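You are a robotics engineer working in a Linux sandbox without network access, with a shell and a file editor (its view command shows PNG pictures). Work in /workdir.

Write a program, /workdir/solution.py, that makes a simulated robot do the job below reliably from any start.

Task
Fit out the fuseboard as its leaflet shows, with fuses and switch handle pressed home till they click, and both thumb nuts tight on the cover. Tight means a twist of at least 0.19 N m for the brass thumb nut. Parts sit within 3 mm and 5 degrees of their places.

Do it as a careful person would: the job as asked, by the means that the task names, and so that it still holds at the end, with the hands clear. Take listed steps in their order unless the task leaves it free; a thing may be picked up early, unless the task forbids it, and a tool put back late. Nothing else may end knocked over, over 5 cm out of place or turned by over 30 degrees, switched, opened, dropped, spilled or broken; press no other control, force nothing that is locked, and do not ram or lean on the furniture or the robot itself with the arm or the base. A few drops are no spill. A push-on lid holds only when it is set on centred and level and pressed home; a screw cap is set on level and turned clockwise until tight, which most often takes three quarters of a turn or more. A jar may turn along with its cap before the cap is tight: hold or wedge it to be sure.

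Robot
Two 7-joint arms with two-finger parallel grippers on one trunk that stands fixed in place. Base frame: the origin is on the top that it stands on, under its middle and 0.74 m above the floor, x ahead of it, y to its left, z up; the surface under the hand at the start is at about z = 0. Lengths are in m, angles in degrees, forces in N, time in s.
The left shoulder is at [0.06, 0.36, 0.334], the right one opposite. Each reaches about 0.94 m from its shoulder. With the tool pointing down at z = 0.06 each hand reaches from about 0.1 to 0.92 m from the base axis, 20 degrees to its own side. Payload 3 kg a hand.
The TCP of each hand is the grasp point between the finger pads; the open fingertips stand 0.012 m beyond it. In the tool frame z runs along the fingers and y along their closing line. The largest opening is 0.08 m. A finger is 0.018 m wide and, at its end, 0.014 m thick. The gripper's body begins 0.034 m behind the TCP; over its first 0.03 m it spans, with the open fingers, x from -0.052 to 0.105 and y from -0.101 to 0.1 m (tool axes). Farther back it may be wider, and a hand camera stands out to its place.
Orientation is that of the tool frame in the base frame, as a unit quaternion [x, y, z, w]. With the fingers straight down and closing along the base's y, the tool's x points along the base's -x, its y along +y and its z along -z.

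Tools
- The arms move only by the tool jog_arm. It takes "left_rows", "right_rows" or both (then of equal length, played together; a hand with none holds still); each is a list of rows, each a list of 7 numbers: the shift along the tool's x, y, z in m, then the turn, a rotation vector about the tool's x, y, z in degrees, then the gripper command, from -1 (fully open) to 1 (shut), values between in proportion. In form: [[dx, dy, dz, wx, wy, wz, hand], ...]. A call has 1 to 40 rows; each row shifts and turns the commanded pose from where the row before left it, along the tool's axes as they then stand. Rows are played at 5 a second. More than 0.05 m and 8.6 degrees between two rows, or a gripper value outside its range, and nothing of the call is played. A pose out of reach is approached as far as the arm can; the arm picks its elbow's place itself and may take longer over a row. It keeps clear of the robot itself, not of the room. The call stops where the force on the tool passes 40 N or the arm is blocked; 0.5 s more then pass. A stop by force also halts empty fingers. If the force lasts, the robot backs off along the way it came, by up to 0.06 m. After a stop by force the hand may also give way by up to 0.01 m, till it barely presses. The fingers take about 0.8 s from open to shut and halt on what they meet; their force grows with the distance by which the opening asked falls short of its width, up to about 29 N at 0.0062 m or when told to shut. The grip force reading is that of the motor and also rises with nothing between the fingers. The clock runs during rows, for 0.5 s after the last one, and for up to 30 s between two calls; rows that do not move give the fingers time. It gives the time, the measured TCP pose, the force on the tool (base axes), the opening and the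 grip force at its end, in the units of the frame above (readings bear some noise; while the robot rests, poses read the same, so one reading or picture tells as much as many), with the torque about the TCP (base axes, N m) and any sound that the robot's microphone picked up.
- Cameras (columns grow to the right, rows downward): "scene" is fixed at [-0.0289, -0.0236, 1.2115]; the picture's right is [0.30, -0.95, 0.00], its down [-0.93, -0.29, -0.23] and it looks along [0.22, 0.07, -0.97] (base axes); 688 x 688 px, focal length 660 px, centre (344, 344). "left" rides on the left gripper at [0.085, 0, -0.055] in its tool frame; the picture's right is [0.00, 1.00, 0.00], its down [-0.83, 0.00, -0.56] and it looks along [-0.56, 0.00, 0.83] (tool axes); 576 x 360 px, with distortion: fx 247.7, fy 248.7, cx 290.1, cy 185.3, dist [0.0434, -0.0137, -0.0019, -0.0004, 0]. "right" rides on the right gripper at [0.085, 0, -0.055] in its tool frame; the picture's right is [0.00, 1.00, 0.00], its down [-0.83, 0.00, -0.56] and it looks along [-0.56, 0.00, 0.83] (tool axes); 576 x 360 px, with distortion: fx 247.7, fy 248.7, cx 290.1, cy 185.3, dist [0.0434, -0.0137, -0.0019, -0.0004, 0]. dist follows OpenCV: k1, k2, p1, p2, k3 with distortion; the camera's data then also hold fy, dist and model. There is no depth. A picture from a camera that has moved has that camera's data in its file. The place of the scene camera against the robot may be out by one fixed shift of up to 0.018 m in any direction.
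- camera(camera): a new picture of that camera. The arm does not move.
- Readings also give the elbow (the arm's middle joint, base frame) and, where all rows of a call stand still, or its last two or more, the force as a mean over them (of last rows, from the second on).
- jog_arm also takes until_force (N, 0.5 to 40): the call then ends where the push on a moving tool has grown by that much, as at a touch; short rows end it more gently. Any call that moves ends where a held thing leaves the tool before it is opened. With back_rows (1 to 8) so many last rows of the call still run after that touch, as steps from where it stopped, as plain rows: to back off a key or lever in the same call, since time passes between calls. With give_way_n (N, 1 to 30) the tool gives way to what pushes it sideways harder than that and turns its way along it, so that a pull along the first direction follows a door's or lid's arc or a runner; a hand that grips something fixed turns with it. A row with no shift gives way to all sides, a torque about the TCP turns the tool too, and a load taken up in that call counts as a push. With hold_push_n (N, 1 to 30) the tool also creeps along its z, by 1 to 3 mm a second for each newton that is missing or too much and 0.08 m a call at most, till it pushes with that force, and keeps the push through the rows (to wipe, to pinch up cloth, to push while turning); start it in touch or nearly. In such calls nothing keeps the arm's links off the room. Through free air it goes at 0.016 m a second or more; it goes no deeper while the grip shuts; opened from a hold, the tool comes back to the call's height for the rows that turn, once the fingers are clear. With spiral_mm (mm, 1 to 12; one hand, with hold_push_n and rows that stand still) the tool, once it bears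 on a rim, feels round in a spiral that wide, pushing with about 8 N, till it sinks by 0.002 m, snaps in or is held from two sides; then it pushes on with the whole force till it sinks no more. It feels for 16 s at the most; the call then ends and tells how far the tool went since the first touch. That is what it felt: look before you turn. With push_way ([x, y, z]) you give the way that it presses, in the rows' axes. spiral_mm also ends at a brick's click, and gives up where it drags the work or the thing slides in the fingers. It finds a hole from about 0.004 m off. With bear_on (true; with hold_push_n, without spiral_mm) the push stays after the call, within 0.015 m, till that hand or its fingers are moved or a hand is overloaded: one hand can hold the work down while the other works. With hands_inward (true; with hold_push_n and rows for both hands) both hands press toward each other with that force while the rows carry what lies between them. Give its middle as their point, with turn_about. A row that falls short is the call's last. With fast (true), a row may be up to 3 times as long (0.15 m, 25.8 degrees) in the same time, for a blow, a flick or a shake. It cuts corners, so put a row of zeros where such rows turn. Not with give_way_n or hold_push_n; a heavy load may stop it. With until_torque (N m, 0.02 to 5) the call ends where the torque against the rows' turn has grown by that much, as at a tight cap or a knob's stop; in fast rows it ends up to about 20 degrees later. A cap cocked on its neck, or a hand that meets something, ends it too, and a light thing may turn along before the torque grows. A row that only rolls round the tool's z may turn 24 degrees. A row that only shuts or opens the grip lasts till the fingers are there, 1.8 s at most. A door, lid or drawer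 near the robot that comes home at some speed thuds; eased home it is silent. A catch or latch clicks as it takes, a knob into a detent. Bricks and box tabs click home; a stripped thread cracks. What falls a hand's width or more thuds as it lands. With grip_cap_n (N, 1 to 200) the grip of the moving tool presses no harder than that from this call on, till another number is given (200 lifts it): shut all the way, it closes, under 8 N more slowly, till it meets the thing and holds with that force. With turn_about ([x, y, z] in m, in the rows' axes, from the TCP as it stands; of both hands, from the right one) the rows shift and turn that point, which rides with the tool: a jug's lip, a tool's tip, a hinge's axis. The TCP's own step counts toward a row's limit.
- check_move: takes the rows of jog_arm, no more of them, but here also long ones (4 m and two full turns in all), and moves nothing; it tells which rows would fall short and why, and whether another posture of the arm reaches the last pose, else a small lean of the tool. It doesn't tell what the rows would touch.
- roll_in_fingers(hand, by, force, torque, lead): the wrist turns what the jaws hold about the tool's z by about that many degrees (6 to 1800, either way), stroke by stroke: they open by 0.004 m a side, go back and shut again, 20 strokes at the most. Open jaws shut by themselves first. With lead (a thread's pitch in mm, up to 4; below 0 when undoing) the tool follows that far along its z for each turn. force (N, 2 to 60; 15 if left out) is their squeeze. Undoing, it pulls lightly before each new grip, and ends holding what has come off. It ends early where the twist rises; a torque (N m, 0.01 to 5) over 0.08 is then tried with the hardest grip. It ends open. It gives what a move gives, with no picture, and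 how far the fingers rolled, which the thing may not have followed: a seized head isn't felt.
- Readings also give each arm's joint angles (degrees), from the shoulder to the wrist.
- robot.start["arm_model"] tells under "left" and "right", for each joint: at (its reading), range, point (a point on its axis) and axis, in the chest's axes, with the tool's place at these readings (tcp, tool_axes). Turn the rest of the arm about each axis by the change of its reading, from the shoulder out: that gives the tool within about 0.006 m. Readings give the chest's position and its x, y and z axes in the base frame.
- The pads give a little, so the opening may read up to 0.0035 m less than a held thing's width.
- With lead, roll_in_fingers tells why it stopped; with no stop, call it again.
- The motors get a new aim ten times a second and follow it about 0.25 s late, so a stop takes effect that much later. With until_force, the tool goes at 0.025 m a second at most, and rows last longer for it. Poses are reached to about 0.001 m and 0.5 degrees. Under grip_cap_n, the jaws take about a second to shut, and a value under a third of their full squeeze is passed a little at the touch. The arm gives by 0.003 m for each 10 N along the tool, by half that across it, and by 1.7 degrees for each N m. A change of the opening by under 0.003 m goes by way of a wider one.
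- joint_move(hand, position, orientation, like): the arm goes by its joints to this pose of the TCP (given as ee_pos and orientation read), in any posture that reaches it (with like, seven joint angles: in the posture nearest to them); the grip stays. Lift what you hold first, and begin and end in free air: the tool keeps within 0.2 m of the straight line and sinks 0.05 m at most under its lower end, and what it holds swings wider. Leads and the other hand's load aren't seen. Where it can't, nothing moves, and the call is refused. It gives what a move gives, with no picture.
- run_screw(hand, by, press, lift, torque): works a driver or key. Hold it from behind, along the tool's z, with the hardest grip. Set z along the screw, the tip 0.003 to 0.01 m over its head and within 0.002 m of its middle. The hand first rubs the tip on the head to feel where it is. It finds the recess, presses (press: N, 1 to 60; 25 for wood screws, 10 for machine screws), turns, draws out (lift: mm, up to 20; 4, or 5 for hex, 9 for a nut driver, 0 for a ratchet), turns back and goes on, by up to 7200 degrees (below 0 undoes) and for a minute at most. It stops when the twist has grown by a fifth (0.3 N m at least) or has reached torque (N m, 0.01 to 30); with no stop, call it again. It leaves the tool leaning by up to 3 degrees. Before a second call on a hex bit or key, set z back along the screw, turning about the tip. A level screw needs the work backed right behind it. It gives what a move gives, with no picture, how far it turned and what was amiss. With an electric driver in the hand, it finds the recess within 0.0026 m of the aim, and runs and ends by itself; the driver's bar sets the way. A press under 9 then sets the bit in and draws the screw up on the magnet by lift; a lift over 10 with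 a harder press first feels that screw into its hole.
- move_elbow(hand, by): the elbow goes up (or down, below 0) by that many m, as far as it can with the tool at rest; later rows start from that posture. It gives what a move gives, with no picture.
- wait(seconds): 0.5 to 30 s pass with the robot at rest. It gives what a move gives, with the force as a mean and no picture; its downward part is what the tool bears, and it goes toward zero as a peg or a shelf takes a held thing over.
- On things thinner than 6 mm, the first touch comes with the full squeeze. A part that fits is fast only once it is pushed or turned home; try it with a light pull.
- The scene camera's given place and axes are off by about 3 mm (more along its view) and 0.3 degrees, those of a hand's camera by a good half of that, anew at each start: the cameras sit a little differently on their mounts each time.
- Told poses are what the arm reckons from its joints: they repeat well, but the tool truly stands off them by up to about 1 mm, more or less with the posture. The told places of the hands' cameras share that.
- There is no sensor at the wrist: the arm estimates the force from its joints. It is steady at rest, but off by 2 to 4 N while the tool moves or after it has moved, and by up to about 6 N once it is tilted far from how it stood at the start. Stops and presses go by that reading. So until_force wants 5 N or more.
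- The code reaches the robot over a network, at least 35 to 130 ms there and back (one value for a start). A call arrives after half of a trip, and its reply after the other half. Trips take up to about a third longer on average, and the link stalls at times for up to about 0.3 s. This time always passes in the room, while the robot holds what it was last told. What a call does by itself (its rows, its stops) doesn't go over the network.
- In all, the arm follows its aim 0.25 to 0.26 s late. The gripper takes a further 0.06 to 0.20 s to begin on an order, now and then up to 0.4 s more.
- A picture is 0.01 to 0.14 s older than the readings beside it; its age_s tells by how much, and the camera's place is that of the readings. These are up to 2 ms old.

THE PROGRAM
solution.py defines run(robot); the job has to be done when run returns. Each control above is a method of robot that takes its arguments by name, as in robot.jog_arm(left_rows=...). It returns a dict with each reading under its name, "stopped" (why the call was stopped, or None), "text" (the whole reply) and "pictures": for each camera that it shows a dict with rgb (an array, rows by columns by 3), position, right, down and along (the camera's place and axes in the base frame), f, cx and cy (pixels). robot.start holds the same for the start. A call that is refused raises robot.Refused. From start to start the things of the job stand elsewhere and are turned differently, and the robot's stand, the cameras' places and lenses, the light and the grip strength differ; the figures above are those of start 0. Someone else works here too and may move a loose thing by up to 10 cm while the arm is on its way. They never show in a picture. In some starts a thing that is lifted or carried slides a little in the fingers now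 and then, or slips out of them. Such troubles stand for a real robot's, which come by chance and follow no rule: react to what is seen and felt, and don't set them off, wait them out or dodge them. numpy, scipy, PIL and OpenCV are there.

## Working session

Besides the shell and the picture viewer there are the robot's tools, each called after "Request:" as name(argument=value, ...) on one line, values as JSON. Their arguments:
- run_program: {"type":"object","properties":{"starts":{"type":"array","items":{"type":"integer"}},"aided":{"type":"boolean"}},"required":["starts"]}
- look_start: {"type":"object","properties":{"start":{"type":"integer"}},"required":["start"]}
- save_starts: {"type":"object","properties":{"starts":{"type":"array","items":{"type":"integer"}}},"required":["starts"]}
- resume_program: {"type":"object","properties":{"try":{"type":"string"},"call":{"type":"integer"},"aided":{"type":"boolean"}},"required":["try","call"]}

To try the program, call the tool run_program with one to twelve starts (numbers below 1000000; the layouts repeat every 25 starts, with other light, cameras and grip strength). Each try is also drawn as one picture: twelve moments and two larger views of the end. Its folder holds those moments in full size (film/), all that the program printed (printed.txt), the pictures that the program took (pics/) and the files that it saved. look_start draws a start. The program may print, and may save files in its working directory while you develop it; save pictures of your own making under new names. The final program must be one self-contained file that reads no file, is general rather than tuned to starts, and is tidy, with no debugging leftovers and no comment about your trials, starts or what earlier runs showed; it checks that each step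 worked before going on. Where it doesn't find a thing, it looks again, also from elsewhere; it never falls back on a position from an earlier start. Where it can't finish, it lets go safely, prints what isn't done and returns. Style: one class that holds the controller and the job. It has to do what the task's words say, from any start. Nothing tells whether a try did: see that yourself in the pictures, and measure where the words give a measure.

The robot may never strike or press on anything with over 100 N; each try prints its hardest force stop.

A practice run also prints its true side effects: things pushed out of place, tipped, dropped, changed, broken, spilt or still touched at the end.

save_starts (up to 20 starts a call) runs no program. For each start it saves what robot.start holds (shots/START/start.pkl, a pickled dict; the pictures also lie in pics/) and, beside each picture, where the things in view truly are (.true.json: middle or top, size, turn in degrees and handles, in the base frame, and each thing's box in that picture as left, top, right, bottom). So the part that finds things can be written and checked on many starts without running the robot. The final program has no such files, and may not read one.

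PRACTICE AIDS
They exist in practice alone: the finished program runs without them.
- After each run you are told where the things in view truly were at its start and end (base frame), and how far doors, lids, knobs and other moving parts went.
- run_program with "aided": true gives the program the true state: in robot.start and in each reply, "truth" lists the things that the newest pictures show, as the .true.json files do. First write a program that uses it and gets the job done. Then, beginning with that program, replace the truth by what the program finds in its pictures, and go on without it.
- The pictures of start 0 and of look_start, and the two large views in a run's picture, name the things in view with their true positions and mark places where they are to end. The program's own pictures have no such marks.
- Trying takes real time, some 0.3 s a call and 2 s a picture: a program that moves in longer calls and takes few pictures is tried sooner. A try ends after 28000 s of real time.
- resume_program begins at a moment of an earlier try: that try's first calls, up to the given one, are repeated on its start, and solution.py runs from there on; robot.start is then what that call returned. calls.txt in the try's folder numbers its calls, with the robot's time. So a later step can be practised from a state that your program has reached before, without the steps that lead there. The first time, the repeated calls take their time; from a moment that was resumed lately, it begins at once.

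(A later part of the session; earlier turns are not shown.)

```bash
cd /workdir; cat src/a_head.py src/b_shapes.py
```

```text
"""Fits out the fuseboard: shields, fuse carriers, switch handle, cover and thumb nuts.

The hand cameras find every thing by fitting its known shape to the edges in their pictures. Grasps and
paths are planned against boxes that stand for the things and the robot. Each part is measured in the
fingers, against the board in the same picture, just before it is seated.
Lengths are in metres, except in the tables of shapes, which are in millimetres.
"""
from itertools import product
from types import SimpleNamespace

import cv2
import numpy as np
from scipy.spatial import ConvexHull
from scipy.spatial.transform import Rotation

MM = 0.001
HANDS = ("left", "right")


# ---------------------------------------------------------------- frames

def frame(rotation=np.eye(3), position=(0, 0, 0)):
    """A 4 x 4 pose, or a stack of them."""
    shape = np.broadcast_shapes(np.shape(rotation)[:-2], np.shape(position)[:-1])
    pose = np.zeros(shape + (4, 4))
    pose[..., :3, :3], pose[..., :3, 3], pose[..., 3, 3] = rotation, position, 1
    return pose


def shift(x=0.0, y=0.0, z=0.0):
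    return frame(position=np.stack(np.broadcast_arrays(x, y, z), -1))


def turn(axis, degrees):
    vector = np.radians(degrees)[..., None] * np.eye(3)["xyz".index(axis)]
    return frame(Rotation.from_rotvec(vector).as_matrix())


def twist(six):
    """The pose for a shift and a rotation vector."""
    return frame(Rotation.from_rotvec(six[3:]).as_matrix(), six[:3])


def inverse(pose):
    back = np.swapaxes(pose[..., :3, :3], -1, -2)
    return frame(back, -(back @ pose[..., :3, 3:])[..., 0])


def apply(pose, points):
    return points @ np.swapaxes(pose[..., :3, :3], -1, -2) + pose[..., None, :3, 3]


def unit(vectors):
    return vectors / np.maximum(np.linalg.norm(vectors, axis=-1, keepdims=True), 1e-12)


def apart(a, b):
    return np.linalg.norm(a[..., :3, 3] - b[..., :3, 3], axis=-1)


def angle(a, b):
    trace = (a[..., :3, :3] * b[..., :3, :3]).sum((-1, -2))
    return np.degrees(np.arccos(np.clip((trace - 1) / 2, -1, 1)))


def lean(pose):
    """How far the pose's z axis is from upright, in degrees."""
    return np.degrees(np.arccos(np.clip(pose[..., 2, 2], -1, 1)))


def heading(pose):
    return np.degrees(np.arctan2(pose[..., 1, 0], pose[..., 0, 0]))


def pointing_down(position, yaw, pitch=0.0):
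    """A tool pose; a positive pitch raises the camera's side of the hand."""
    return frame(position=position) @ turn("z", yaw) @ turn("y", 180.0 + np.asarray(pitch))


def between(a, b, fractions):
    """Poses on the straight way from one pose to another."""
    swing = Rotation.from_matrix(b[:3, :3] @ a[:3, :3].T).as_rotvec() * fractions[:, None]
    return frame(Rotation.from_rotvec(swing).as_matrix() @ a[:3, :3], a[:3, 3] + fractions[:, None] * (b - a)[:3, 3])


def raised(pose, height):
    return shift(z=height) @ pose


def jog_rows(poses, step, command):
    """Rows that lead through the poses in straight lines, and the pose at which they end.

    The robot takes rows to 0.1 mm, so each row makes up for what the rounding of the others has left over.
    """
    rows, reached = [], poses[0]
    for a, b in zip(poses, poses[1:]):
        count = int(max(apart(a, b) / step, angle(a, b) / 8)) + 1
        for pose in between(a, b, np.arange(1, count + 1) / count):
            move = inverse(reached) @ pose
            offset, swing = move[:3, 3].round(4), Rotation.from_matrix(move[:3, :3]).as_rotvec(degrees=True).round(1)
            rows.append([*offset.tolist(), *swing.tolist(), command])
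            reached = reached @ twist(np.append(offset, np.radians(swing)))
    return rows, reached


# ---------------------------------------------------------------- collision boxes

def box(x, y, z, radius=0.0, pose=np.eye(4)):
    """A box over three ranges in mm, grown by a radius: its pose (4 rows) and its sizes (last row)."""
    ranges = np.array([x, y, z], float) * MM
    sizes = np.append(abs(ranges[:, 1] - ranges[:, 0]) / 2, radius * MM)
    return np.vstack([pose @ shift(*ranges.mean(1)), sizes])


def capsule(start, end, radius):
    along = unit(end - start)
    across = unit(np.cross(along, [0.31, 0.59, 0.17]))
    pose = frame(np.column_stack([across, np.cross(along, across), along]), start)
    return box((0, 0), (0, 0), (0, np.linalg.norm(end - start) / MM), radius, pose)


def moved(pose, boxes):
    """The boxes carried by a pose, or by each of a stack of poses."""
    poses = pose[..., None, :, :] @ boxes[..., :4, :]
    return np.concatenate([poses, np.broadcast_to(boxes[..., 4:, :], poses.shape[:-2] + (1, 4))], -2)


def grown(boxes, by):
    """The boxes with a larger radius, or a smaller one as far as they have any."""
    boxes = boxes.copy()
    boxes[..., 4, 3] = np.maximum(boxes[..., 4, 3] + by, 0)
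    return boxes


def box_gaps(a, b):
    """A tight lower bound on the distance within each pair of boxes, from their separating axes."""
    between = inverse(a[:, :4]) @ b[:, :4]
    axes, offset, size_a, size_b = between[:, :3, :3], between[:, :3, 3], a[:, 4, :3], b[:, 4, :3]
    span = abs(axes)
    faces_a = abs(offset) - size_a - np.einsum("nij,nj->ni", span, size_b)
    faces_b = abs(np.einsum("nij,ni->nj", axes, offset)) - size_b - np.einsum("nij,ni->nj", span, size_a)
    one, two = [1, 2, 0], [2, 0, 1]
    edges = (abs(offset[:, two, None] * axes[:, one] - offset[:, one, None] * axes[:, two])
             - size_a[:, one, None] * span[:, two] - size_a[:, two, None] * span[:, one]
             - size_b[:, None, one] * span[:, :, two] - size_b[:, None, two] * span[:, :, one])
    sine = np.sqrt(np.maximum(1 - axes ** 2, 1e-9))
    gaps = np.where(sine > 0.05, edges / sine, -1).max((1, 2))
    for faces in (faces_a, faces_b):
        gaps = np.maximum(gaps, np.linalg.norm(np.maximum(faces, 0), axis=1) + np.minimum(faces.max(1), 0))
    return gaps - a[:, 4, 3] - b[:, 4, 3]


def clearance(movers, obstacles, enough=0.03):
    """For each set of boxes in a stack, its least distance from the obstacles, capped at enough."""
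    flat = movers.reshape(-1, 5, 4)
    outside = abs(apply(inverse(obstacles[:, :4]), flat[:, :3, 3])) - obstacles[:, None, 4, :3]
    rough = np.linalg.norm(np.maximum(outside, 0), axis=2) - obstacles[:, 4, 3:]
    fixed, moving = np.nonzero(rough < np.linalg.norm(flat[:, 4, :3], axis=1) + flat[:, 4, 3] + enough)
    least = np.full(len(flat), float(enough))
    np.minimum.at(least, moving, box_gaps(flat[moving], obstacles[fixed]))
    return least.reshape(movers.shape[:-2]).min(-1)


CAMERA_MOUNT = shift(0.085, 0, -0.055) @ turn("y", -34.17) @ turn("z", 90.0)
NOTHING = np.zeros((0, 5, 4))
TABLE = np.array([box((-2000, 2000), (-2000, 2000), (-500, 0))])
MAST = np.array([box((0, 0), (0, 0), (-50, 40), 53), box((-120, 78), (-29, 29), (84, 108)),
                 capsule(np.array([0, 0, 0.1]), np.array([-0.21, 0, 1.0]), 20)])


def aim_camera(point, distance, yaw, pitch):
    """The tool pose whose camera looks at a point; at a pitch of 34 degrees it looks straight down."""
    pose = pointing_down((0, 0, 0), yaw, pitch)
    return shift(*(point - (pose @ CAMERA_MOUNT @ shift(z=distance))[:3, 3])) @ pose


def hand_boxes(opening):
    """The hand in the tool frame; the first two boxes are the fingertips."""
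    inner = opening / MM / 2
    tips = [box((-9, 9), (side * inner, side * (inner + 14)), (-6, 12)) for side in (1, -1)]
    fingers = [box((-10.5, 10.5), (side * inner, side * (inner + 27)), (-34, -6)) for side in (1, -1)]
    return np.array(tips + fingers + [
        box((-17, 17), (-96, 96), (-60, -39), 5), box((-22, 22), (-93, 93), (-100, -55), 9),
        box((-52, -27), (-16, 16), (-90, -44)), box((20, 90), (-8, 8), (-105, -62)),
        box((-14, 14), (-13, 13), (-26, 0), pose=CAMERA_MOUNT),
        box((0, 0), (0, 0), (-250, -140), 48), box((-45, 30), (-62, 62), (-130, -125), 20)])


# ---------------------------------------------------------------- arm kinematics

REST_POSTURE = np.radians([0, -25, 0, 140, 0, 65, -45])
# The robot refuses to come nearer than this to an arm's base, and about half as near to the other arm.
KEEP_OFF = 0.03


def arm_chain(model, chest):
    """The joints of an arm, and capsules for its links with the joint that carries each."""
    point, axis = np.array(model["point"]) + chest, unit(np.array(model["axis"]))
    skew = np.cross(np.eye(3), axis[:, None])
    forearm = axis[4] * np.sign(axis[4] @ (point[4] - point[3]))
    foot = point[0] * [1, 1, 0]
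    links = [(0, capsule(foot, point[0], 60)),
             (0, capsule(point[1] - 0.07 * axis[1], point[1] + 0.07 * axis[1], 62)),
             (1, capsule(point[1], point[2], 62)),
             (2, capsule(point[3] - 0.06 * axis[3], point[3] + 0.06 * axis[3], 62)),
             (4, capsule(point[4] - 0.36 * forearm, point[4] - 0.2 * forearm, 60)),
             (4, capsule(point[4] - 0.2 * forearm + 0.04 * axis[5], point[4] + 0.075 * axis[5], 48)),
             (4, capsule(point[4] - 0.005 * axis[5], point[4] + 0.075 * axis[5], 52))]
    base = [box((0, 0), (0, 0), (-50, 100), 72, shift(*foot)),
            box((-140, -20), (-80, 80), (0, 20), 14, shift(*foot)), box((-70, 0), (0, 0), (0, 45), 70, shift(*foot))]
    return SimpleNamespace(
        point=point, axis=axis, skew=skew, at=np.radians(model["at"]), limits=np.radians(model["range"]),
        tool=frame(Rotation.from_matrix(np.transpose(model["tool_axes"])).as_matrix(), model["tcp"] + chest),
        carriers=[joint for joint, _ in links], links=np.array([link for _, link in links]), base=np.array(base))


def joint_motions(arm, postures):
    """How each link has moved from where the arm's model has it."""
    change = (postures - arm.at)[..., None, None]
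    rotation = np.eye(3) + np.sin(change) * arm.skew + (1 - np.cos(change)) * (arm.skew @ arm.skew)
    motions = frame(rotation, arm.point - (rotation @ arm.point[..., None])[..., 0])
    for joint in range(1, 7):
        motions[:, joint] = motions[:, joint - 1] @ motions[:, joint]
    return motions


def tool_poses(arm, postures):
    return joint_motions(arm, postures)[:, 6] @ arm.tool


def link_boxes(arm, postures):
    return moved(joint_motions(arm, postures)[:, arm.carriers], arm.links[:, None])[:, :, 0]


def solve_postures(arm, targets, seeds, rounds=30):
    """Damped least squares from each seed to its target; gives the postures and which of them got there."""
    postures = seeds.copy()
    for _ in range(rounds):
        motions = joint_motions(arm, postures)
        tools = motions[:, 6] @ arm.tool
        points = apply(motions, arm.point[:, None])[:, :, 0]
        axes = (motions[..., :3, :3] @ arm.axis[..., None])[..., 0]
        swing = targets[..., :3, :3] @ tools[:, :3, :3].transpose(0, 2, 1)
        sine = (swing - swing.transpose(0, 2, 1))[:, [2, 0, 1], [1, 2, 0]]
        error = np.hstack([targets[..., :3, 3] - tools[:, :3, 3],
                           0.3 * unit(sine) * np.radians(angle(targets, tools))[:, None]])
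        size = np.linalg.norm(error, axis=1)
        rates = np.concatenate([np.cross(axes, tools[:, None, :3, 3] - points), 0.3 * axes], 2)
        room = np.minimum(postures - arm.limits[:, 0], arm.limits[:, 1] - postures)
        weighted = rates * np.clip(room / 0.3, 0.02, 1)[..., None]
        damping = (2e-6 + 0.05 * size ** 2)[:, None, None] * np.eye(6)
        step = (weighted @ np.linalg.solve(rates.transpose(0, 2, 1) @ weighted + damping, error[..., None]))[..., 0]
        step /= np.maximum(1, abs(step).max(1, keepdims=True) / 0.5)
        postures = np.clip(postures + step, arm.limits[:, 0] + 0.035, arm.limits[:, 1] - 0.035)
    return postures, size < 0.0005


def seed_postures(arm, target):
    """Postures that face the target, with the elbow and the wrist swung various ways."""
    offset = target[:3, 3] - arm.point[0]
    facing = np.arctan2(offset[1], offset[0]) * arm.axis[0, 2]
    seeds = np.radians([[-swing, 5, swing, 150, roll, 30, -45] for swing in (0, -40, 40, -80, 80)
                        for roll in ((0, -130, 130) if abs(swing) < 50 else (0,))])
    seeds[:, 0] += facing
    spins = np.radians(np.arange(-195, 110, 30))
    spun = np.repeat(seeds[:, None], len(spins), 1)
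    spun[..., 6] = spins
    misfit = angle(tool_poses(arm, spun.reshape(-1, 7)), target).reshape(len(seeds), -1)
    return spun[np.arange(len(seeds)), misfit.argmin(1)]


def awkwardness(arm, postures):
    """Grows away from the rest posture, near a joint's end and near a straight wrist."""
    room = np.minimum(postures - arm.limits[:, 0], arm.limits[:, 1] - postures)
    return ((postures - REST_POSTURE) ** 2 @ [0.02, 0.1, 0.3, 0.02, 0.25, 0.05, 0.05]
            + (np.maximum(1 - room / 0.2, 0) ** 2).sum(-1) * 2 + 3 * np.exp(-(postures[..., 5] / 0.25) ** 2))


def own_clearance(arm, postures, hand):
    """How far the hand and the wrist stay from the rest of their own arm, and from the room kept round its base."""
    links = link_boxes(arm, postures)
    outer = np.concatenate([moved(tool_poses(arm, postures), hand), links[:, 5:]], 1)
    pairs = np.array(list(product(range(4, outer.shape[1]), (1, 2))) + [(5, 4), (5, 5), (8, 4), (8, 5)])
    gaps = box_gaps(outer[:, pairs[:, 0]].reshape(-1, 5, 4), links[:, pairs[:, 1]].reshape(-1, 5, 4))
    fixed = np.concatenate([grown(arm.base, KEEP_OFF), grown(arm.links[:1], KEEP_OFF / 2)])
    return np.minimum(gaps.reshape(len(postures), -1).min(1) + 5 * MM, clearance(outer, fixed))


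# ---------------------------------------------------------------- shapes

def rim(half_x, half_y, corner, z, at=(0, 0)):
    """A level rectangle with rounded corners, or a circle, as a ring of points."""
    steps = 1 if corner == 0 else 3 if corner < 3 else 7
    arcs = np.radians(np.arange(4)[:, None] * 90 + np.linspace(0, 90, steps))
    centres = np.array([[1, 1], [-1, 1], [-1, -1], [1, -1]]) * [half_x - corner, half_y - corner] + at
    points = (centres[:, None] + corner * np.stack([np.cos(arcs), np.sin(arcs)], -1)).reshape(-1, 2)
    return np.column_stack([points, np.full(len(points), z)]) * MM


def solid(half_x, half_y, z, at=(0, 0), corner=0.0, bevel=(0.0, 0.0), painted=True, pose=np.eye(4)):
    """An upright block or cylinder, bevelled below and above; painted if it has the thing's own colour."""
    rings = [rim(half_x - inset * size, half_y - inset * size, max(corner - inset * size, 0.1 * (corner > 0)),
                 end + inward * rise * size, at)
             for end, inward, size in zip(z, (1, -1), bevel) for inset, rise in ((0, 1), (0.29, 0.29), (1, 0))]
    bounds = box((at[0] - half_x, at[0] + half_x), (at[1] - half_y, at[1] + half_y), z, pose=pose)
    return SimpleNamespace(points=apply(pose, np.unique(np.vstack(rings).round(8), axis=0)), box=bounds,
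                           painted=painted)


def grips_on(block, turns, boxes, spare):
    """The ways to pinch a block: a frame whose y is the closing line, half sizes in mm, and what juts out there."""
    for turned in turns:
        pose, half = block[:4] @ turned, block[4, abs(turned[:3, :3]).argmax(0)]
        local = moved(inverse(pose), boxes)
        reach = abs(local[:, 1, 3]) + (abs(local[:, 1, :3]) * local[:, 4, :3]).sum(1)
        jutting = (reach > half[1] + 0.2 * MM) & (abs(boxes - block).max((1, 2)) > 0)
        yield SimpleNamespace(pose=pose, half=half / MM, jutting=jutting, spare=spare)


def make_shape(solids, marks=(), step=2.5, rests=(np.eye(4),), spin=180, spare_grips=()):
    """Points along the edges of the solids and round the marks (holes, labels) on their level faces.

    rests are the ways it can lie on a table, and spin is the turn that brings it onto itself when upright.
    It is held by the sides of its first solid; spare_grips are blocks and turns that serve only to shift it.
    """
    edges = []
    for owner, part in enumerate(solids):
        hull = ConvexHull(part.points)
        for face, corner in product(range(len(hull.simplices)), range(3)):
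            other = hull.neighbors[face, corner]
            normals = hull.equations[[face, other], :3]
            if other > face and normals[0] @ normals[1] < 0.9995:
                ends = part.points[np.delete(hull.simplices[face], corner)]
                edges.append((ends, normals, normals.sum(0), owner, part.painted, False))
    for ring, facing in marks:
        for ends in zip(ring, np.roll(ring, 1, 0)):
            edges.append((np.array(ends), [[0, 0, facing]] * 2, ring.mean(0) - np.mean(ends, 0), -1, True, True))
    samples = []
    for (start, end), *rest in edges:
        length = np.linalg.norm(end - start) / MM
        count = max(1, round(length / step)) * (length > 0.8)
        samples += [(start + (end - start) * (k + 0.5) / count, unit(end - start), length / count * MM, *rest)
                    for k in range(count)]
    points, tangents, lengths, normals, outward, owners, painted, marked = map(np.array, zip(*samples))
    corners, boxes = np.vstack([part.points for part in solids]), np.array([part.box for part in solids])
    grips = list(grips_on(boxes[0], SIDES if spin else turn("z", np.arange(0.0, 360, 15)), boxes, False))
    grips += [grip for block, turns in spare_grips for grip in grips_on(block, turns, boxes, True)]
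    return SimpleNamespace(
        points=points, tangents=tangents, lengths=lengths, normals=normals, outward=outward, owners=owners,
        painted=painted, marked=marked, sharp=marked | ((normals[:, 0] * normals[:, 1]).sum(1) < 0.6),
        boxes=boxes, coloured=np.array([part.painted for part in solids]), corners=corners, spin=spin, grips=grips,
        centre=(corners.min(0) + corners.max(0)) / 2, size=np.ptp(corners, axis=0),
        rests=[shift(z=-apply(rest, corners)[:, 2].min()) @ rest for rest in rests])


WAYS = np.arange(6) * 32.0 - 110
DOTS = np.array([(x - 9.5, -48.1, 59.55) for x in WAYS])
STUDS = (-140.0, 80.0)
ON_SIDE, ON_END, UPSIDE_DOWN = turn("y", 90.0), turn("x", 90.0), turn("y", 180.0)
SIDES, TOP_AND_FOOT = turn("z", np.arange(0.0, 360, 90)), turn("x", np.array([90.0, -90.0]))
SHAPES = {
    "shield": make_shape(
        [solid(13.55, 26.1, (0, 16), corner=2.1)],
        [(rim(7.1, 4.8, 0, z, (0, y)), facing) for y in (-14, 14) for z, facing in ((16, 1), (0, -1))],
        rests=[np.eye(4), ON_SIDE, ON_END], spare_grips=[(box((-13.5, 13.5), (-26, 26), (0, 16)), TOP_AND_FOOT)]),
    "carrier": make_shape(
        [solid(8.9, 20.35, (20, 38.8), corner=1.8, bevel=(0, 1.3)),
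         solid(11.55, 22, (11, 20), corner=1.8, bevel=(1.7, 1.7))]
        + [solid(3.5, 1.2, (0, 11), (0, y), painted=False) for y in (-14, 14)],
        rests=[np.eye(4), turn("y", 97.0), turn("x", 95.0), UPSIDE_DOWN],
        spare_grips=[(box((-11.55, 11.55), (-22, 22), (11, 20)), SIDES),
                     (box((-8.9, 8.9), (-20, 20), (11, 38.8)), TOP_AND_FOOT)]),
    "handle": make_shape(
        [solid(14.2, 8, (0, 23.1), corner=1.0, bevel=(0, 2.0))], [(rim(5.3, 4.15, 0, 0), -1)],
        rests=[np.eye(4), ON_SIDE, ON_END, UPSIDE_DOWN],
        spare_grips=[(box((-14, 14), (-8, 8), (0, 23.1)), TOP_AND_FOOT)]),
    "nut": make_shape(
        [solid(12.4, 12.4, (4, 14), corner=12.4), solid(7, 7, (0, 4), corner=7)],
        [(rim(3.3, 3.3, 3.3, z), facing) for z, facing in ((14, 1), (0, -1))],
        rests=[np.eye(4), ON_SIDE, UPSIDE_DOWN], spin=0),
    "cover": make_shape(
        [solid(30, 6, (50, 65)), solid(122.2, 30.5, (0, 50), painted=False)], step=5),
    "board": make_shape(
        [solid(180, 75, (0, 23), bevel=(0, 3)), solid(165, 52.6, (23, 58.5), (0, -2.4), bevel=(0, 4.5)),
         solid(21.3, 25.5, (58.5, 71), (130.2, 0.7)), solid(4, 3, (71, 80.8), (130, 0))]
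        + [solid(r, r, z, (x, 0), corner=r) for x in STUDS for r, z in ((5.7, (58.5, 106.4)), (3, (106.4, 119)))]
        + [solid(6.43, 4.18, (58.5, 70.8), (x, y)) for x in WAYS for y in (-14, 14)],
        [(rim(96.15, 10.1, 0, 59.55, (-30, -43.5)), 1), (rim(23.2, 5.75, 0, 59.55, (130.1, -42)), 1)]
        + [(rim(4.4, 4.4, 4.4, z, (x, y)), 1) for x, y, z in DOTS], step=4),
    "rest": make_shape([solid(125, 30, (0, 8))] + [solid(125, half, (8, 19), (0, y))
                                                   for half, y in ((6.2, -23.8), (10.4, 0), (6.2, 23.8))], step=6),
    "leaflet": make_shape([solid(210, 2, (0, 297), (0, 2), pose=shift(y=-0.0965) @ turn("x", -27.0)),
                           solid(210, 2, (0, 271), (0, -2), pose=shift(y=0.0965) @ turn("x", 12.5)),
                           solid(209, 66, (0, 70), (0, 12)), solid(209, 38, (70, 150), (0, 22))], step=10)}

# Large things seen from above, as patches: paint, height, x range, y range, weight.
PATCHES = {
    "board": [("brown", 58, (-160, 160), (-30, 48), 1), ("white", 59, (-124, 64), (-51, -36), 1),
              ("white", 59, (110, 150), (-46, -38), 0.3), ("white", 59, (-160, 160), (-28, 48), -0.7),
              ("brown", 23, (-180, 180), (-75, 75), 2), ("brown", 23, (-215, 215), (-110, 110), -2)],
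    "cover": [("smoky", 50, (-120, 120), (-28, 28), 3), ("smoky", 50, (-145, 145), (-55, 55), -3),
              ("brown", 65, (-28, 28), (-5, 5), 0.8), ("brown", 65, (-120, 120), (-28, 28), -0.8)],
    "rest": [("wood", 19, (-122, 122), (-29, 29), 1.5), ("wood", 19, (-122, 122), (-7, 7), 0.8),
             ("wood", 19, (-122, 122), (-17, -11), -0.4), ("wood", 19, (-122, 122), (11, 17), -0.4),
             ("table", 0, (-160, 160), (-70, 70), 2), ("table", 0, (-125, 125), (-30, 30), -1)],
    "leaflet": [("paper", 10, (-205, 205), (-96, -86), 0.7), ("paper", 75, (-205, 205), (-65, -50), 0.7),
                ("brown", 135, (-110, 205), (-36, -20), 1), ("table", 0, (-205, 205), (-125, -101), 1)]
    + [("table", 0, xs, (-100, -60), 0.4) for xs in ((-250, -215), (215, 250))]}

# Hue and its half width in degrees, saturation and brightness, all with the table as neutral grey of 1.
PAINTS = {
    "red": (1, 9, (0.42, 2), (0.4, 9)), "orange": (18, 8, (0.52, 2), (0.55, 9)),
    "yellow": (44, 9, (0.48, 2), (0.55, 9)), "brass": (42, 16, (0.3, 2), (0.3, 9)),
    "green": (137, 35, (0.22, 2), (0.25, 9)), "blue": (220, 30, (0.28, 2), (0.3, 9)),
    "white": (0, 360, (-1, 0.22), (1.25, 9)), "brown": (12, 18, (0.12, 0.62), (0.1, 0.8)),
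    "smoky": (36, 16, (0.12, 0.38), (0.5, 1.25)), "wood": (30, 7, (0.32, 0.6), (0.9, 9)),
    "paper": (25, 35, (0.055, 0.25), (0.7, 9)), "table": (0, 360, (-1, 0.07), (0.5, 9))}
LEVELS = {"board": (23, 58.5, 71), "rest": (8, 19), "cover": (50,)}
FAINT_MATCH, GOOD_MATCH, SURE_MATCH = 0.24, 0.42, 0.58
LEAST_SWEEP = {"board": 1.2, "cover": 1.1, "rest": 1.9, "leaflet": 2.4}
```

```bash
cd /workdir; cat src/c_see.py src/d_find.py
```

```text
# ---------------------------------------------------------------- pictures

def make_view(picture, tool, mount, screens):
    """A picture made ready for measuring; screens are the robot's boxes.

    The mount keeps what is known of its camera: the shifts of its told place from the tool's, the error of
    its seat on the hand, and the colour in which it shows the table.
    """
    axes = Rotation.from_matrix(np.column_stack([picture["right"], picture["down"], picture["along"]]))
    mount.shifts.append(picture["position"] - (tool @ CAMERA_MOUNT)[:3, 3])
    told = frame(axes.as_matrix(), picture["position"] - np.median(mount.shifts, axis=0))
    lens = np.array([[picture["f"], 0, picture["cx"] - 0.5], [0, picture["fy"], picture["cy"] - 0.5], [0, 0, 1]])
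    view = SimpleNamespace(told=told, tool=told @ inverse(CAMERA_MOUNT), mount=mount, screens=screens, lens=lens,
                           bend=np.array(picture["dist"], float), extent=np.array(picture["rgb"].shape[1::-1]) - 1)
    image = cv2.GaussianBlur(picture["rgb"].astype(np.float32), (0, 0), 0.6) + 1
    grid = np.mgrid[4:view.extent[0]:8, 4:view.extent[1]:8].reshape(2, -1).T
    floor = on_level(view, grid, 0.0)
    greys = sample(image, grid[(floor[:, 0] > 0) & (floor[:, 0] < 0.6) & in_sight(view, floor)])
    greys = greys[np.ptp(greys, axis=1) < 0.25 * greys.max(1, initial=0)]
    if len(greys) > 150:
        mount.table = np.median(greys[:, 1]) * np.median(greys / greys[:, 1:2], axis=0)
    view.image = image / mount.table.astype(np.float32)
    view.hsv = cv2.cvtColor(cv2.GaussianBlur(view.image, (0, 0), 0.7), cv2.COLOR_RGB2HSV)
    view.glare, view.paints = image[..., :2].min(2) > 240, {}
    return view


def paint_map(view, paint):
    """How well each pixel has this paint, from 0 to 1."""
    if paint not in view.paints:
        hue, width, saturations, values = PAINTS[paint]
        h, s, v = cv2.split(view.hsv)
        if paint == "white":
            window = 2 * int(0.04 * view.lens[0, 0] / max(view.told[2, 3], 0.1)) + 1
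            v = v / np.maximum(cv2.medianBlur(np.uint8(np.minimum(v, 2.5) * 100), window) / 100, 0.85)
        margins = [(width - abs((h - hue + 180) % 360 - 180)) / 5, (v / values[0] - 1) * 4, (1 - v / values[1]) * 4]
        margins += [side * (s - bound) / min(0.12, abs(bound) / 2) for side, bound in zip((1, -1), saturations)]
        match = np.clip(np.min(margins, axis=0) + 0.5, 0, 1).astype(np.float32)
        if paint == "brass":
            reach = int(0.03 * view.lens[0, 0] / max(view.told[2, 3], 0.15))
            match = np.maximum(match, view.glare * cv2.dilate(cv2.erode(match, None), np.ones((reach, reach))))
        view.paints[paint] = match
    return view.paints[paint]


def sample(image, pixels):
    flat = pixels.reshape(-1, 2).astype(np.float32)
    rows = np.resize(flat, (len(flat) // 256 + 1, 256, 2))
    values = cv2.remap(image, rows, None, cv2.INTER_LINEAR, borderMode=cv2.BORDER_REPLICATE)
    return values.reshape((-1,) + image.shape[2:])[:len(flat)].reshape(pixels.shape[:-1] + image.shape[2:])


def camera_pose(view):
    return view.told @ view.mount.error


def project(view, points):
    camera = camera_pose(view)
    local = (points - camera[:3, 3]) @ camera[:3, :3]
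    x, y = np.clip(local[..., :2] / np.maximum(local[..., 2:], 1e-6), -1.4, 1.4).T
    k1, k2, p1, p2, k3 = view.bend
    square = x * x + y * y
    scale = 1 + square * (k1 + square * (k2 + square * k3)) + 2 * (p1 * y + p2 * x)
    return np.stack([x * scale + p2 * square, y * scale + p1 * square]).T * np.diag(view.lens)[:2] + view.lens[:2, 2]


def on_level(view, pixels, height):
    """Where the pixels' rays come down to this height."""
    flat = cv2.undistortPoints(np.array(pixels, float).reshape(-1, 1, 2), view.lens, view.bend)[:, 0]
    camera = camera_pose(view)
    rays = np.column_stack([flat, np.ones(len(flat))]) @ camera[:3, :3].T
    return camera[:3, 3] + rays * ((height - camera[2, 3]) / np.minimum(rays[:, 2:], -0.02))


def crossings(eye, points, boxes):
    """For each box and point: where the line from the eye (0) to the point (1) enters it; infinite if nowhere."""
    back = inverse(boxes[:, :4])
    start = apply(back, eye[None])
    way = apply(back, points) - start
    way[abs(way) < 1e-9] = 1e-9
    half = (boxes[:, 4, :3] + 0.8 * boxes[:, 4, 3:] - 0.2 * MM)[:, None] * np.sign(way)
    near, far = ((-half - start) / way).max(2), ((half - start) / way).min(2)
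    return np.where((near < far) & (near > 0), near, np.inf)


def in_sight(view, points, screens=NOTHING):
    """Which points are in the picture and neither behind the robot nor behind the screens."""
    pixels = project(view, points)
    seen = ((pixels > 3) & (pixels < view.extent - 3)).all(1)
    if seen.any():
        eye, boxes = camera_pose(view)[:3, 3], np.concatenate([view.screens, screens])
        middle = points[seen].mean(0)
        spread = np.linalg.norm(points[seen] - middle, axis=1).max()
        along = np.clip((boxes[:, :3, 3] - eye) @ (middle - eye) / np.sum((middle - eye) ** 2), 0, 1)
        aside = np.linalg.norm(boxes[:, :3, 3] - eye - along[:, None] * (middle - eye), axis=1)
        boxes = boxes[aside < spread + np.linalg.norm(boxes[:, 4, :3], axis=1) + 1.4 * boxes[:, 4, 3]]
        seen[seen] = (crossings(eye, points[seen], boxes) > 1).all(0)
    return seen


def outline(view, shape, pose, screens, tops_only=False):
    """The shape's edges that should show in the picture, and which of them bound its paint."""
    eye = apply(inverse(pose), camera_pose(view)[None, :3, 3])[0]
    facing = np.einsum("nij,nj->ni", shape.normals, eye - shape.points) > 0
    upward = facing & (shape.normals @ pose[2, :3] > 0.7)
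    border, top = facing[:, 0] != facing[:, 1], upward[:, 0] != upward[:, 1]
    index = np.flatnonzero(border | top | shape.sharp & facing[:, 0])
    entries = crossings(eye, shape.points[index], shape.boxes)
    entries[np.arange(len(shape.boxes))[:, None] == shape.owners[index]] = np.inf
    free = (entries > 1).all(0)
    index, alone = index[free], np.isinf(entries[shape.coloured][:, free]).all(0)
    points = apply(pose, shape.points[index])
    seen = in_sight(view, points, screens)
    share = shape.lengths[index][seen].sum() / shape.lengths[index].sum()
    index, points, alone = index[seen], points[seen], alone[seen]
    steps = np.stack([0 * points, shape.tangents[index], unit(shape.outward[index])]) @ pose[:3, :3].T * 0.1 * MM
    if tops_only:
        top = top[index] & (points[:, 2] > apply(pose, shape.corners)[:, 2].max() - 8 * MM)
        steps[2, top, 2] = 0
    pixels, along, outward = project(view, points + steps)
    normals = unit((along - pixels)[:, ::-1] * [1, -1])
    normals *= np.where(((outward - pixels) * normals).sum(1, keepdims=True) < 0, -1, 1)
    bounds = shape.painted[index] & (shape.marked[index] | (top if tops_only else border[index] & alone))
    return SimpleNamespace(
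        points=points, pixels=pixels, normals=normals, share=share, bounds=bounds,
        lengths=shape.lengths[index] * np.linalg.norm(along - pixels, axis=1) / (0.1 * MM),
        crisp=(border | shape.sharp)[index])


def nearest_edges(view, edges, reach):
    """How far along its normal each edge really lies, in pixels, and how plainly it shows there (0 to 1)."""
    steps = np.arange(-reach - 1, reach + 1.01, 0.5)
    sideways = np.array([-1, 0, 1])[:, None, None] * edges.normals[:, ::-1] * [1, -1]
    strip = sample(view.image, (edges.pixels + sideways)[:, :, None] + steps[:, None] * edges.normals[:, None])
    profile = strip.mean(0)
    across = np.linalg.norm(profile[:, 2:] - profile[:, :-2], axis=2)
    along = np.linalg.norm(strip[2] - strip[0], axis=2)[:, 2:-2] / 2
    before, peak, after = across[:, :-2], across[:, 1:-1], across[:, 2:]
    plain = np.maximum(peak - along, 0) * (peak >= before) * (peak > after)
    best = (np.sqrt(plain) * np.exp(-(steps[2:-2] / reach) ** 2)).argmax(1)
    before, peak, after, plain = (a[np.arange(len(best)), best] for a in (before, peak, after, plain))
    offset = steps[best + 2] + np.clip(0.25 * (before - after) / np.minimum(before - 2 * peak + after, -1e-6), -1, 1)
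    return offset, plain ** 2 / (plain ** 2 + 0.06 ** 2)


def fit_together(views, bodies, reaches, mount_slack=1e-6, axes=np.eye(3)):
    """Moves bodies onto the pictures' edges, and with mount_slack the cameras on their mounts too.

    A body is a shape, its pose, its slack and the boxes that may hide it. A slack says how far it may be
    off: three shifts in mm and three turns in degrees, along the given axes. Gives the bodies' new poses.
    """
    shapes, poses, slacks, screens = map(list, zip(*bodies))
    mounts = list({id(view.mount): view.mount for view in views}.values())
    prior = (np.array(slacks + [np.ones(6) * mount_slack] * len(mounts)) * np.repeat([MM, np.radians(1)], 3)).ravel()
    total = np.zeros(len(prior))
    for reach in reaches:
        pivots = [frame(axes, apply(pose, shape.centre[None])[0]) for shape, pose in zip(shapes, poses)]
        rates, errors, weights = [], [], []
        for view, k in product(views, range(len(bodies))):
            edges = outline(view, shapes[k], poses[k], screens[k])
            offset, plain = nearest_edges(view, edges, reach)
            camera = camera_pose(view)
            local = apply(inverse(camera), edges.points)
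            pull = np.column_stack([edges.normals, -(edges.normals * local[:, :2]).sum(1) / local[:, 2]])
            pull *= view.lens[0, 0] / local[:, 2:]
            own = pull @ camera[:3, :3].T @ axes
            rate = np.zeros((len(pull), len(prior) // 6, 6))
            rate[:, k] = np.hstack([own, np.cross(apply(inverse(pivots[k]), edges.points), own)])
            rate[:, len(bodies) + [mount is view.mount for mount in mounts].index(True)] = -np.hstack(
                [pull, np.cross(local, pull)])
            rates.append(rate.reshape(-1, len(prior)) * prior)
            errors.append(offset)
            weights.append(plain * edges.lengths * np.where(edges.crisp, 0.5, 0.2))
        rates, errors, weights = np.vstack(rates), np.concatenate(errors), np.concatenate(weights)
        step = np.zeros(len(prior))
        for softness in np.array([1, 0.5, 0.3, 0.25]) * reach:
            weighted = rates.T * weights / (1 + ((errors - rates @ step) / softness) ** 2) ** 2
            step = np.linalg.solve(weighted @ rates + np.eye(len(prior)), weighted @ errors - total)
        total += step
        changes = [twist(change) for change in (step * prior).reshape(-1, 6)]
        poses = [pivot @ change @ inverse(pivot) @ pose for pivot, change, pose in zip(pivots, changes, poses)]
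        for mount, change in zip(mounts, changes[len(bodies):]):
            mount.error = mount.error @ change
    return poses


def fit_edges(views, shape, pose, slack, screens, reaches=(4, 3, 2, 2), axes=np.eye(3)):
    return fit_together(views, [(shape, pose, slack, screens)], reaches, axes=axes)[0]


def paint_match(view, edges, paint, shifts=np.zeros((1, 2))):
    """For each shift of the outline: how far the paint lies just inside it and not just outside."""
    pixels, normals, lengths = edges.pixels[edges.bounds], edges.normals[edges.bounds], edges.lengths[edges.bounds]
    if len(pixels) == 0:
        return np.zeros(len(shifts))
    gap = max(1.5, 2 * MM * view.lens[0, 0] / np.linalg.norm(edges.points.mean(0) - view.told[:3, 3]))
    inside, outside = sample(paint_map(view, paint),
                             pixels + np.array([-gap, gap])[:, None, None, None] * normals + shifts[:, None])
    return (inside - outside) @ lengths / lengths.sum()


def edge_match(view, edges):
    """How much of the outline lies on edges in the picture."""
    offset, plain = nearest_edges(view, edges, 2)
    return np.average(plain / (1 + offset ** 4), weights=edges.lengths + 1e-9)


def agreement(views, thing, pose, screens):
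    """How well the pictures show the thing at this pose (0 to 1), and how much of it they show at all."""
    scores, shares = [0.0], [1e-6]
    for view in views:
        edges = outline(view, thing.shape, pose, screens, thing.paint == "white")
        if edges.share > 0.2:
            score = edge_match(view, edges)
            if thing.paint:
                score = np.sqrt(score * max(paint_match(view, edges, thing.paint)[0], 0))
            scores.append(score)
            shares.append(edges.share ** 2)
    return np.average(scores, weights=shares), sum(shares)


def sweep(views, kind):
    """The pose on the table at which a large thing's patches best match all pictures, seen from above."""
    cell, origin = 5 * MM, np.array([-0.1, -0.9])
    grid = np.mgrid[0:200, 0:360].transpose(1, 2, 0) * cell + origin
    maps = {}
    for paint, height in {patch[:2] for patch in PATCHES[kind]}:
        points = np.column_stack([grid.reshape(-1, 2), np.full(grid.size // 2, height * MM)])
        total, count = np.zeros(len(points)), np.zeros(len(points))
        for view in views:
            seen = in_sight(view, points)
            total[seen] += sample(paint_map(view, paint), project(view, points[seen]))
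            count += seen
        maps[paint, height] = (total / np.maximum(count, 1)).reshape(grid.shape[:2]).astype(np.float32)
    found = []
    for yaw in np.arange(0.0, 360, 4):
        local = np.mgrid[-55:56, -55:56].transpose(1, 2, 0) * cell / MM @ turn("z", yaw)[:2, :2]
        score = 0
        for paint, height, xs, ys, weight in PATCHES[kind]:
            depth = np.minimum(local - [xs[0], ys[0]], [xs[1], ys[1]] - local).min(2)
            kernel = np.clip(depth * MM / cell + 0.5, 0, 1)
            score = score + cv2.filter2D(maps[paint, height], -1, kernel * weight / kernel.sum(),
                                         borderType=cv2.BORDER_CONSTANT)
        found.append((score.max(), shift(*grid.reshape(-1, 2)[score.argmax()]) @ turn("z", yaw)))
    return max(found, key=lambda entry: entry[0])


# ---------------------------------------------------------------- finding things

def boxes_of(things):
    return np.concatenate([np.zeros((0, 5, 4))] + [moved(thing.pose, thing.shape.boxes) for thing in things])


def centre_of(thing, pose=None):
    return apply(thing.pose if pose is None else pose, thing.shape.centre[None])[0]


def blobs(view, paint):
    """The pixels in the middle of those patches of a paint that could be a small part, or two."""
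    mask = cv2.medianBlur((paint_map(view, paint) > 0.5).astype(np.uint8), 3)
    _, labels, stats, _ = cv2.connectedComponentsWithStats(mask)
    found = []
    for label in 1 + np.flatnonzero(stats[1:, cv2.CC_STAT_AREA] > 25):
        pixels = np.argwhere(labels == label)[:, ::-1]
        middle = pixels.mean(0)
        point = on_level(view, middle, 0.02)
        area = len(pixels) * (apply(inverse(camera_pose(view)), point)[0, 2] / view.lens[0, 0] / MM) ** 2
        if 120 < area < 7000 and -0.06 < point[0, 0] < 0.85 and abs(point[0, 1]) < 1:
            spreads, ways = np.linalg.eigh(np.cov(pixels.T))
            found += [middle + side * np.sqrt(spreads[1]) * ways[:, 1] for side in ((0, 1, -1) if area > 3000 else (0,))]
    return found


def levels_under(view, pixel, thing, fixtures):
    """The heights on which a part at this pixel could stand, on the table or a large thing; none for the label."""
    levels = []
    for fixture in fixtures:
        if fixture.kind == "board" and thing.paint == "white":
            point = apply(inverse(fixture.pose), on_level(view, pixel, DOTS[0, 2] * MM))[0]
            if abs(point[0]) < 0.16 and abs(point[1] + 0.0435) < 0.01:
                return []
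        for level in LEVELS.get(fixture.kind, ()):
            point = apply(inverse(fixture.pose), on_level(view, pixel, level * MM + thing.shape.centre[2]))[0]
            if (abs(point[:2]) < fixture.shape.size[:2] / 2).all():
                levels.append(level * MM + fixture.pose[2, 3])
    point = on_level(view, pixel, thing.shape.centre[2])
    solid_things = boxes_of([fixture for fixture in fixtures if fixture.kind != "cover"])
    return levels + [0.0] * bool(in_sight(view, point, solid_things)[0])


def guesses(view, pixel, thing, levels):
    """For each way that the part can lie at this pixel, the pose whose outline suits the paint best."""
    shape, found = thing.shape, []
    for level, rest in product(levels, shape.rests):
        height = level + centre_of(thing, rest)[2]
        centre = on_level(view, pixel, height)[0]
        size = view.lens[0, 0] / np.linalg.norm(centre - view.told[:3, 3])
        shifts = np.mgrid[-4:5, -4:5].reshape(2, -1).T * size * (3.5 if thing.paint == "white" else 2.5) * MM
        trials = []
        for yaw in np.arange(0.0, max(shape.spin, 1) if abs(rest[2, 2]) > 0.9 else 360, 18):
            turned = turn("z", yaw) @ rest
            turned = shift(*-centre_of(thing, turned)) @ turned
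            edges = outline(view, shape, shift(*centre) @ turned, NOTHING, thing.paint == "white")
            scores = paint_match(view, edges, thing.paint, shifts) * min(1, edges.share / 0.7)
            trials.append((scores.max(), pixel + shifts[scores.argmax()], turned))
        score, middle, turned = max(trials, key=lambda trial: trial[0])
        found.append((score, shift(*on_level(view, middle, height)[0]) @ turned))
    return found


def settle(views, thing, pose, screens):
    """Fits a thing that lies about at this pose; gives how well the pictures agree, and the fitted pose."""
    views = [view for view in views if in_sight(view, apply(pose, thing.shape.corners[::5])).any()]
    if not views:
        return 0.0, pose
    aloft = apply(pose, thing.shape.corners)[:, 2].min() > 4 * MM
    slack = [5, 5, 3, 4, 4, 8] if aloft else [5, 5, 0.4, 0.05, 0.05, 8]
    if thing.shape.spin == 0 and abs(pose[2, 2]) > 0.9:
        slack[5] = 0.01
    pose = fit_edges(views, thing.shape, pose, slack, screens)
    score, share = agreement(views, thing, pose, screens)
    return score * min(1, 0.5 + 0.5 * share, 0.95 + 0.02 * share) - 0.04 * (lean(pose) > 30) - 0.03 * aloft, pose


def find_parts(views, wanted, known, hunches=()):
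    """Gives a pose to each wanted small part that the pictures show; a hunch is a score, a thing and a pose."""
    fixtures = [thing for thing in known if thing.kind in PATCHES]
    screens = boxes_of([thing for thing in known if thing.kind != "cover"])
    supports = np.concatenate([boxes_of(known), TABLE])
    sorts = {(thing.kind, thing.paint): thing for thing in wanted}
    taken = [centre_of(thing) for thing in known if thing.kind not in PATCHES]
    candidates = list(hunches)
    for view, paint in product(views, sorted({thing.paint for thing in wanted})):
        for pixel in blobs(view, paint):
            explained = taken + [centre_of(thing, pose) for score, thing, pose in candidates if score > 0.75]
            if any(np.linalg.norm(on_level(view, pixel, point[2]) - point) < 0.014 for point in explained):
                continue
            rough = [(score, thing, pose) for thing in sorts.values() if thing.paint == paint
                     for score, pose in guesses(view, pixel, thing, levels_under(view, pixel, thing, fixtures))]
            rough.sort(key=lambda entry: -entry[0])
            for score, thing, pose in rough[:5]:
                if score > max(0.3, 0.6 * rough[0][0]):
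                    score, pose = settle(views, thing, pose, screens)
                    gap = clearance(moved(pose, thing.shape.boxes), supports)
                    candidates.append((score - 0.2 * (gap < -7 * MM or gap > 5 * MM), thing, pose))
    for score, sort, pose in sorted(candidates, key=lambda entry: -entry[0]):
        free = [thing for thing in wanted if thing.pose is None and (thing.kind, thing.paint) == (sort.kind, sort.paint)]
        centre = centre_of(sort, pose)
        if free and score > GOOD_MATCH and all(np.linalg.norm(centre - point) > 0.021 for point in taken):
            thing = min(free, key=lambda thing: thing is not sort)
            thing.pose, thing.score = pose, score
            taken.append(centre)
    return candidates


def read_label(views, board):
    """The colour that the board's label gives for each way; None while a dot has not been in sight."""
    order = []
    for dot in apply(board.pose, DOTS * MM):
        showing = [view for view in views if in_sight(view, dot[None], boxes_of([board]))[0]]
        if not showing:
            return None
        view = min(showing, key=lambda view: np.linalg.norm(view.told[:3, 3] - dot))
        pixels = project(view, dot + rim(1.5, 1.5, 1.5, 0))
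        hue, saturation, _ = cv2.cvtColor(sample(view.image, pixels).mean(0)[None, None], cv2.COLOR_RGB2HSV)[0, 0]
        order.append("white" if saturation < 0.25 else min(
            ("red", "yellow", "green", "blue"), key=lambda paint: abs((PAINTS[paint][0] - hue + 180) % 360 - 180)))
    return order


def shading(view, pixels):
    """How the brightness changes within pairs of pixels, as a unit vector to compare with others."""
    ends = np.log(sample(view.image, pixels).sum(-1) + 0.2)
    return unit(np.tanh(4 * (ends[..., 0] - ends[..., 1])))


def surface_of(view, shape, pose):
    """Pairs of neighbouring points on the faces that a thing shows, and the shading that it has there."""
    eye, pixels = camera_pose(view)[:3, 3], project(view, apply(pose, shape.corners))
    low, high = np.maximum(pixels.min(0), 0), np.minimum(pixels.max(0), view.extent)
    grid = np.mgrid[low[0]:high[0]:2, low[1]:high[1]:2].transpose(1, 2, 0)
    rays = np.column_stack([cv2.undistortPoints(grid.reshape(-1, 1, 2), view.lens, view.bend)[:, 0],
                            np.ones(grid.size // 2)]) @ camera_pose(view)[:3, :3].T
    depths = np.minimum(crossings(eye, eye + rays, moved(pose, shape.boxes[shape.coloured])).min(0), 1)
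    points = eye + rays * depths[:, None]
    shown = ((depths < 1) & in_sight(view, points)).reshape(grid.shape[:2])
    index = np.where(cv2.erode(shown.astype(np.uint8), np.ones((5, 5))), np.arange(shown.size).reshape(shown.shape), -1)
    pairs = np.hstack([[index[1:].ravel(), index[:-1].ravel()], [index[:, 1:].ravel(), index[:, :-1].ravel()]]).T
    points = points[pairs[pairs.min(1) >= 0]]
    return SimpleNamespace(points=apply(inverse(pose), points), shading=shading(view, project(view, points)))


def fit_hold(view, shape, hold):
    """Where a thing sits in the fingers, given about where, and how it is turned."""
    return inverse(view.tool) @ fit_edges([view], shape, view.tool @ hold, [1, 0.5, 1, 0.02, 0.02, 0.02], NOTHING,
                                          (4, 3, 2, 2), view.tool[:3, :3])


def slide_in_fingers(view, thing):
    """How a held thing has slid and swung since its surface was noted, and how well that explains the picture."""
    swings = [0, *np.outer([2, 4, 7, 11, 16, 24], [1, -1]).ravel()]
    x, z, swing = np.array(list(product(range(-12, 13), range(-8, 17), swings))).T
    tool, slides = view.tool, shift(x * MM, 0, z * MM) @ turn("y", swing)
    edges = outline(view, thing.shape, tool @ thing.hold, NOTHING)
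    pixels = project(view, apply(tool @ slides @ inverse(tool), edges.points))
    inner, outer = (sample(view.image, pixels + side * edges.normals) for side in (-1.5, 1.5))
    contrast = ((inner - outer) ** 2).sum(-1) * ((pixels > 0) & (pixels < view.extent)).all(-1)
    scores = np.average(contrast / (contrast + 0.15 ** 2), 1, edges.lengths * (1 + edges.bounds))
    scores += 0.04 * (swing == 0) + 0.04 * (abs(x) + abs(z) + abs(swing) == 0) - 0.003 * np.hypot(x, z)
    likely = np.argsort(-scores - (swing == 0) * (np.hypot(x, z) < 1.5))[:250]
    points = apply(tool @ slides[likely] @ thing.hold, thing.surface.points.reshape(-1, 3))
    alike = shading(view, project(view, points).reshape(len(likely), -1, 2, 2)) @ thing.surface.shading
    best = (scores[likely] + alike).argmax()
    return slides[likely[best]], alike[best]


# ---------------------------------------------------------------- grasps

def crowding(gaps):
    """The cost of a hand that comes so near to something."""
    return np.where(gaps < 2.4 * MM, np.inf, 2 * np.maximum(1 - gaps / (8 * MM), 0) ** 2)


def grasps_on(shape, pose, pitch, makeshift):
    """For each line along which the fingers can close on a thing: tool poses, their costs and the thing's width.

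    Makeshift grasps use the spare grips too, and may close askew, so that the thing turns into line with the
    fingers: span is the opening that clears it before that, and holds say where it is in the fingers afterwards.
    """
    is_round, own = shape.spin == 0, moved(pose, shape.boxes)
    for grip in shape.grips:
        block, (half_x, half_y, half_z) = pose @ grip.pose, grip.half
        closing, width = block[:3, 1], 2 * half_y * MM
        if abs(closing[2]) > (0.14 if is_round else 0.3) or grip.spare and not makeshift:
            continue
        down = unit(closing[2] * closing - [0, 0, 1])
        tool = frame(np.column_stack([np.cross(closing, down), closing, down]), block[:3, 3]) @ turn("y", pitch)
        across, along = np.mgrid[-9:10:1.5, -18:4:1.5].reshape(2, -1) * MM
        tools = tool @ shift(across, 0, along)
        x, z = np.mgrid[-1:1:21j, -1:1:13j].reshape(2, -1) * [[4 if is_round else min(half_x, 20) - 1], [half_z - 0.5]]
        face = apply(inverse(tools) @ block, np.column_stack([x, 0 * x, z]) * MM) / MM
        touched = (abs(face[..., 0]) <= 9) & (abs(face[..., 2] - 3) <= 9)
        area = touched.mean(1) * np.ptp(z) * (20 if is_round else np.ptp(x))
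        off_centre = touched @ x / np.maximum(touched.sum(1), 1)
        costs = 2 * (1 - np.minimum(area, 220) / 220) + (off_centre / 5) ** 2 + (across / (15 * MM)) ** 2 + grip.spare
        hand = hand_boxes(width)
        costs += crowding(np.minimum(clearance(moved(tools, hand[4:]), own),
                                     clearance(moved(tools, hand[:4]), own[grip.jutting]) + 1.5 * MM))
        usable = (area > 60) & np.isfinite(costs)
        tools, costs = tools[usable], costs[usable]
        for skew in (0, 12, -12, 24, -24, 36, -36) if makeshift and not is_round else (0,):
            radians = np.radians(abs(skew))
            span = width / np.cos(radians) + np.tan(radians) * (0.018 + 0.0003 * abs(pitch))
            if usable.any() and span < 0.07:
                turned = frame(turn("z", skew)[:3, :3] @ tools[:, :3, :3], tools[:, :3, 3])
                tight = clearance(moved(turned, hand_boxes(span + 0.005)), own) < 1 * MM if skew else False
                yield SimpleNamespace(tools=turned, holds=inverse(tools) @ pose, width=width, span=span,
                                      costs=np.where(tight, np.inf, costs + (skew != 0) + abs(skew) / 20))
```

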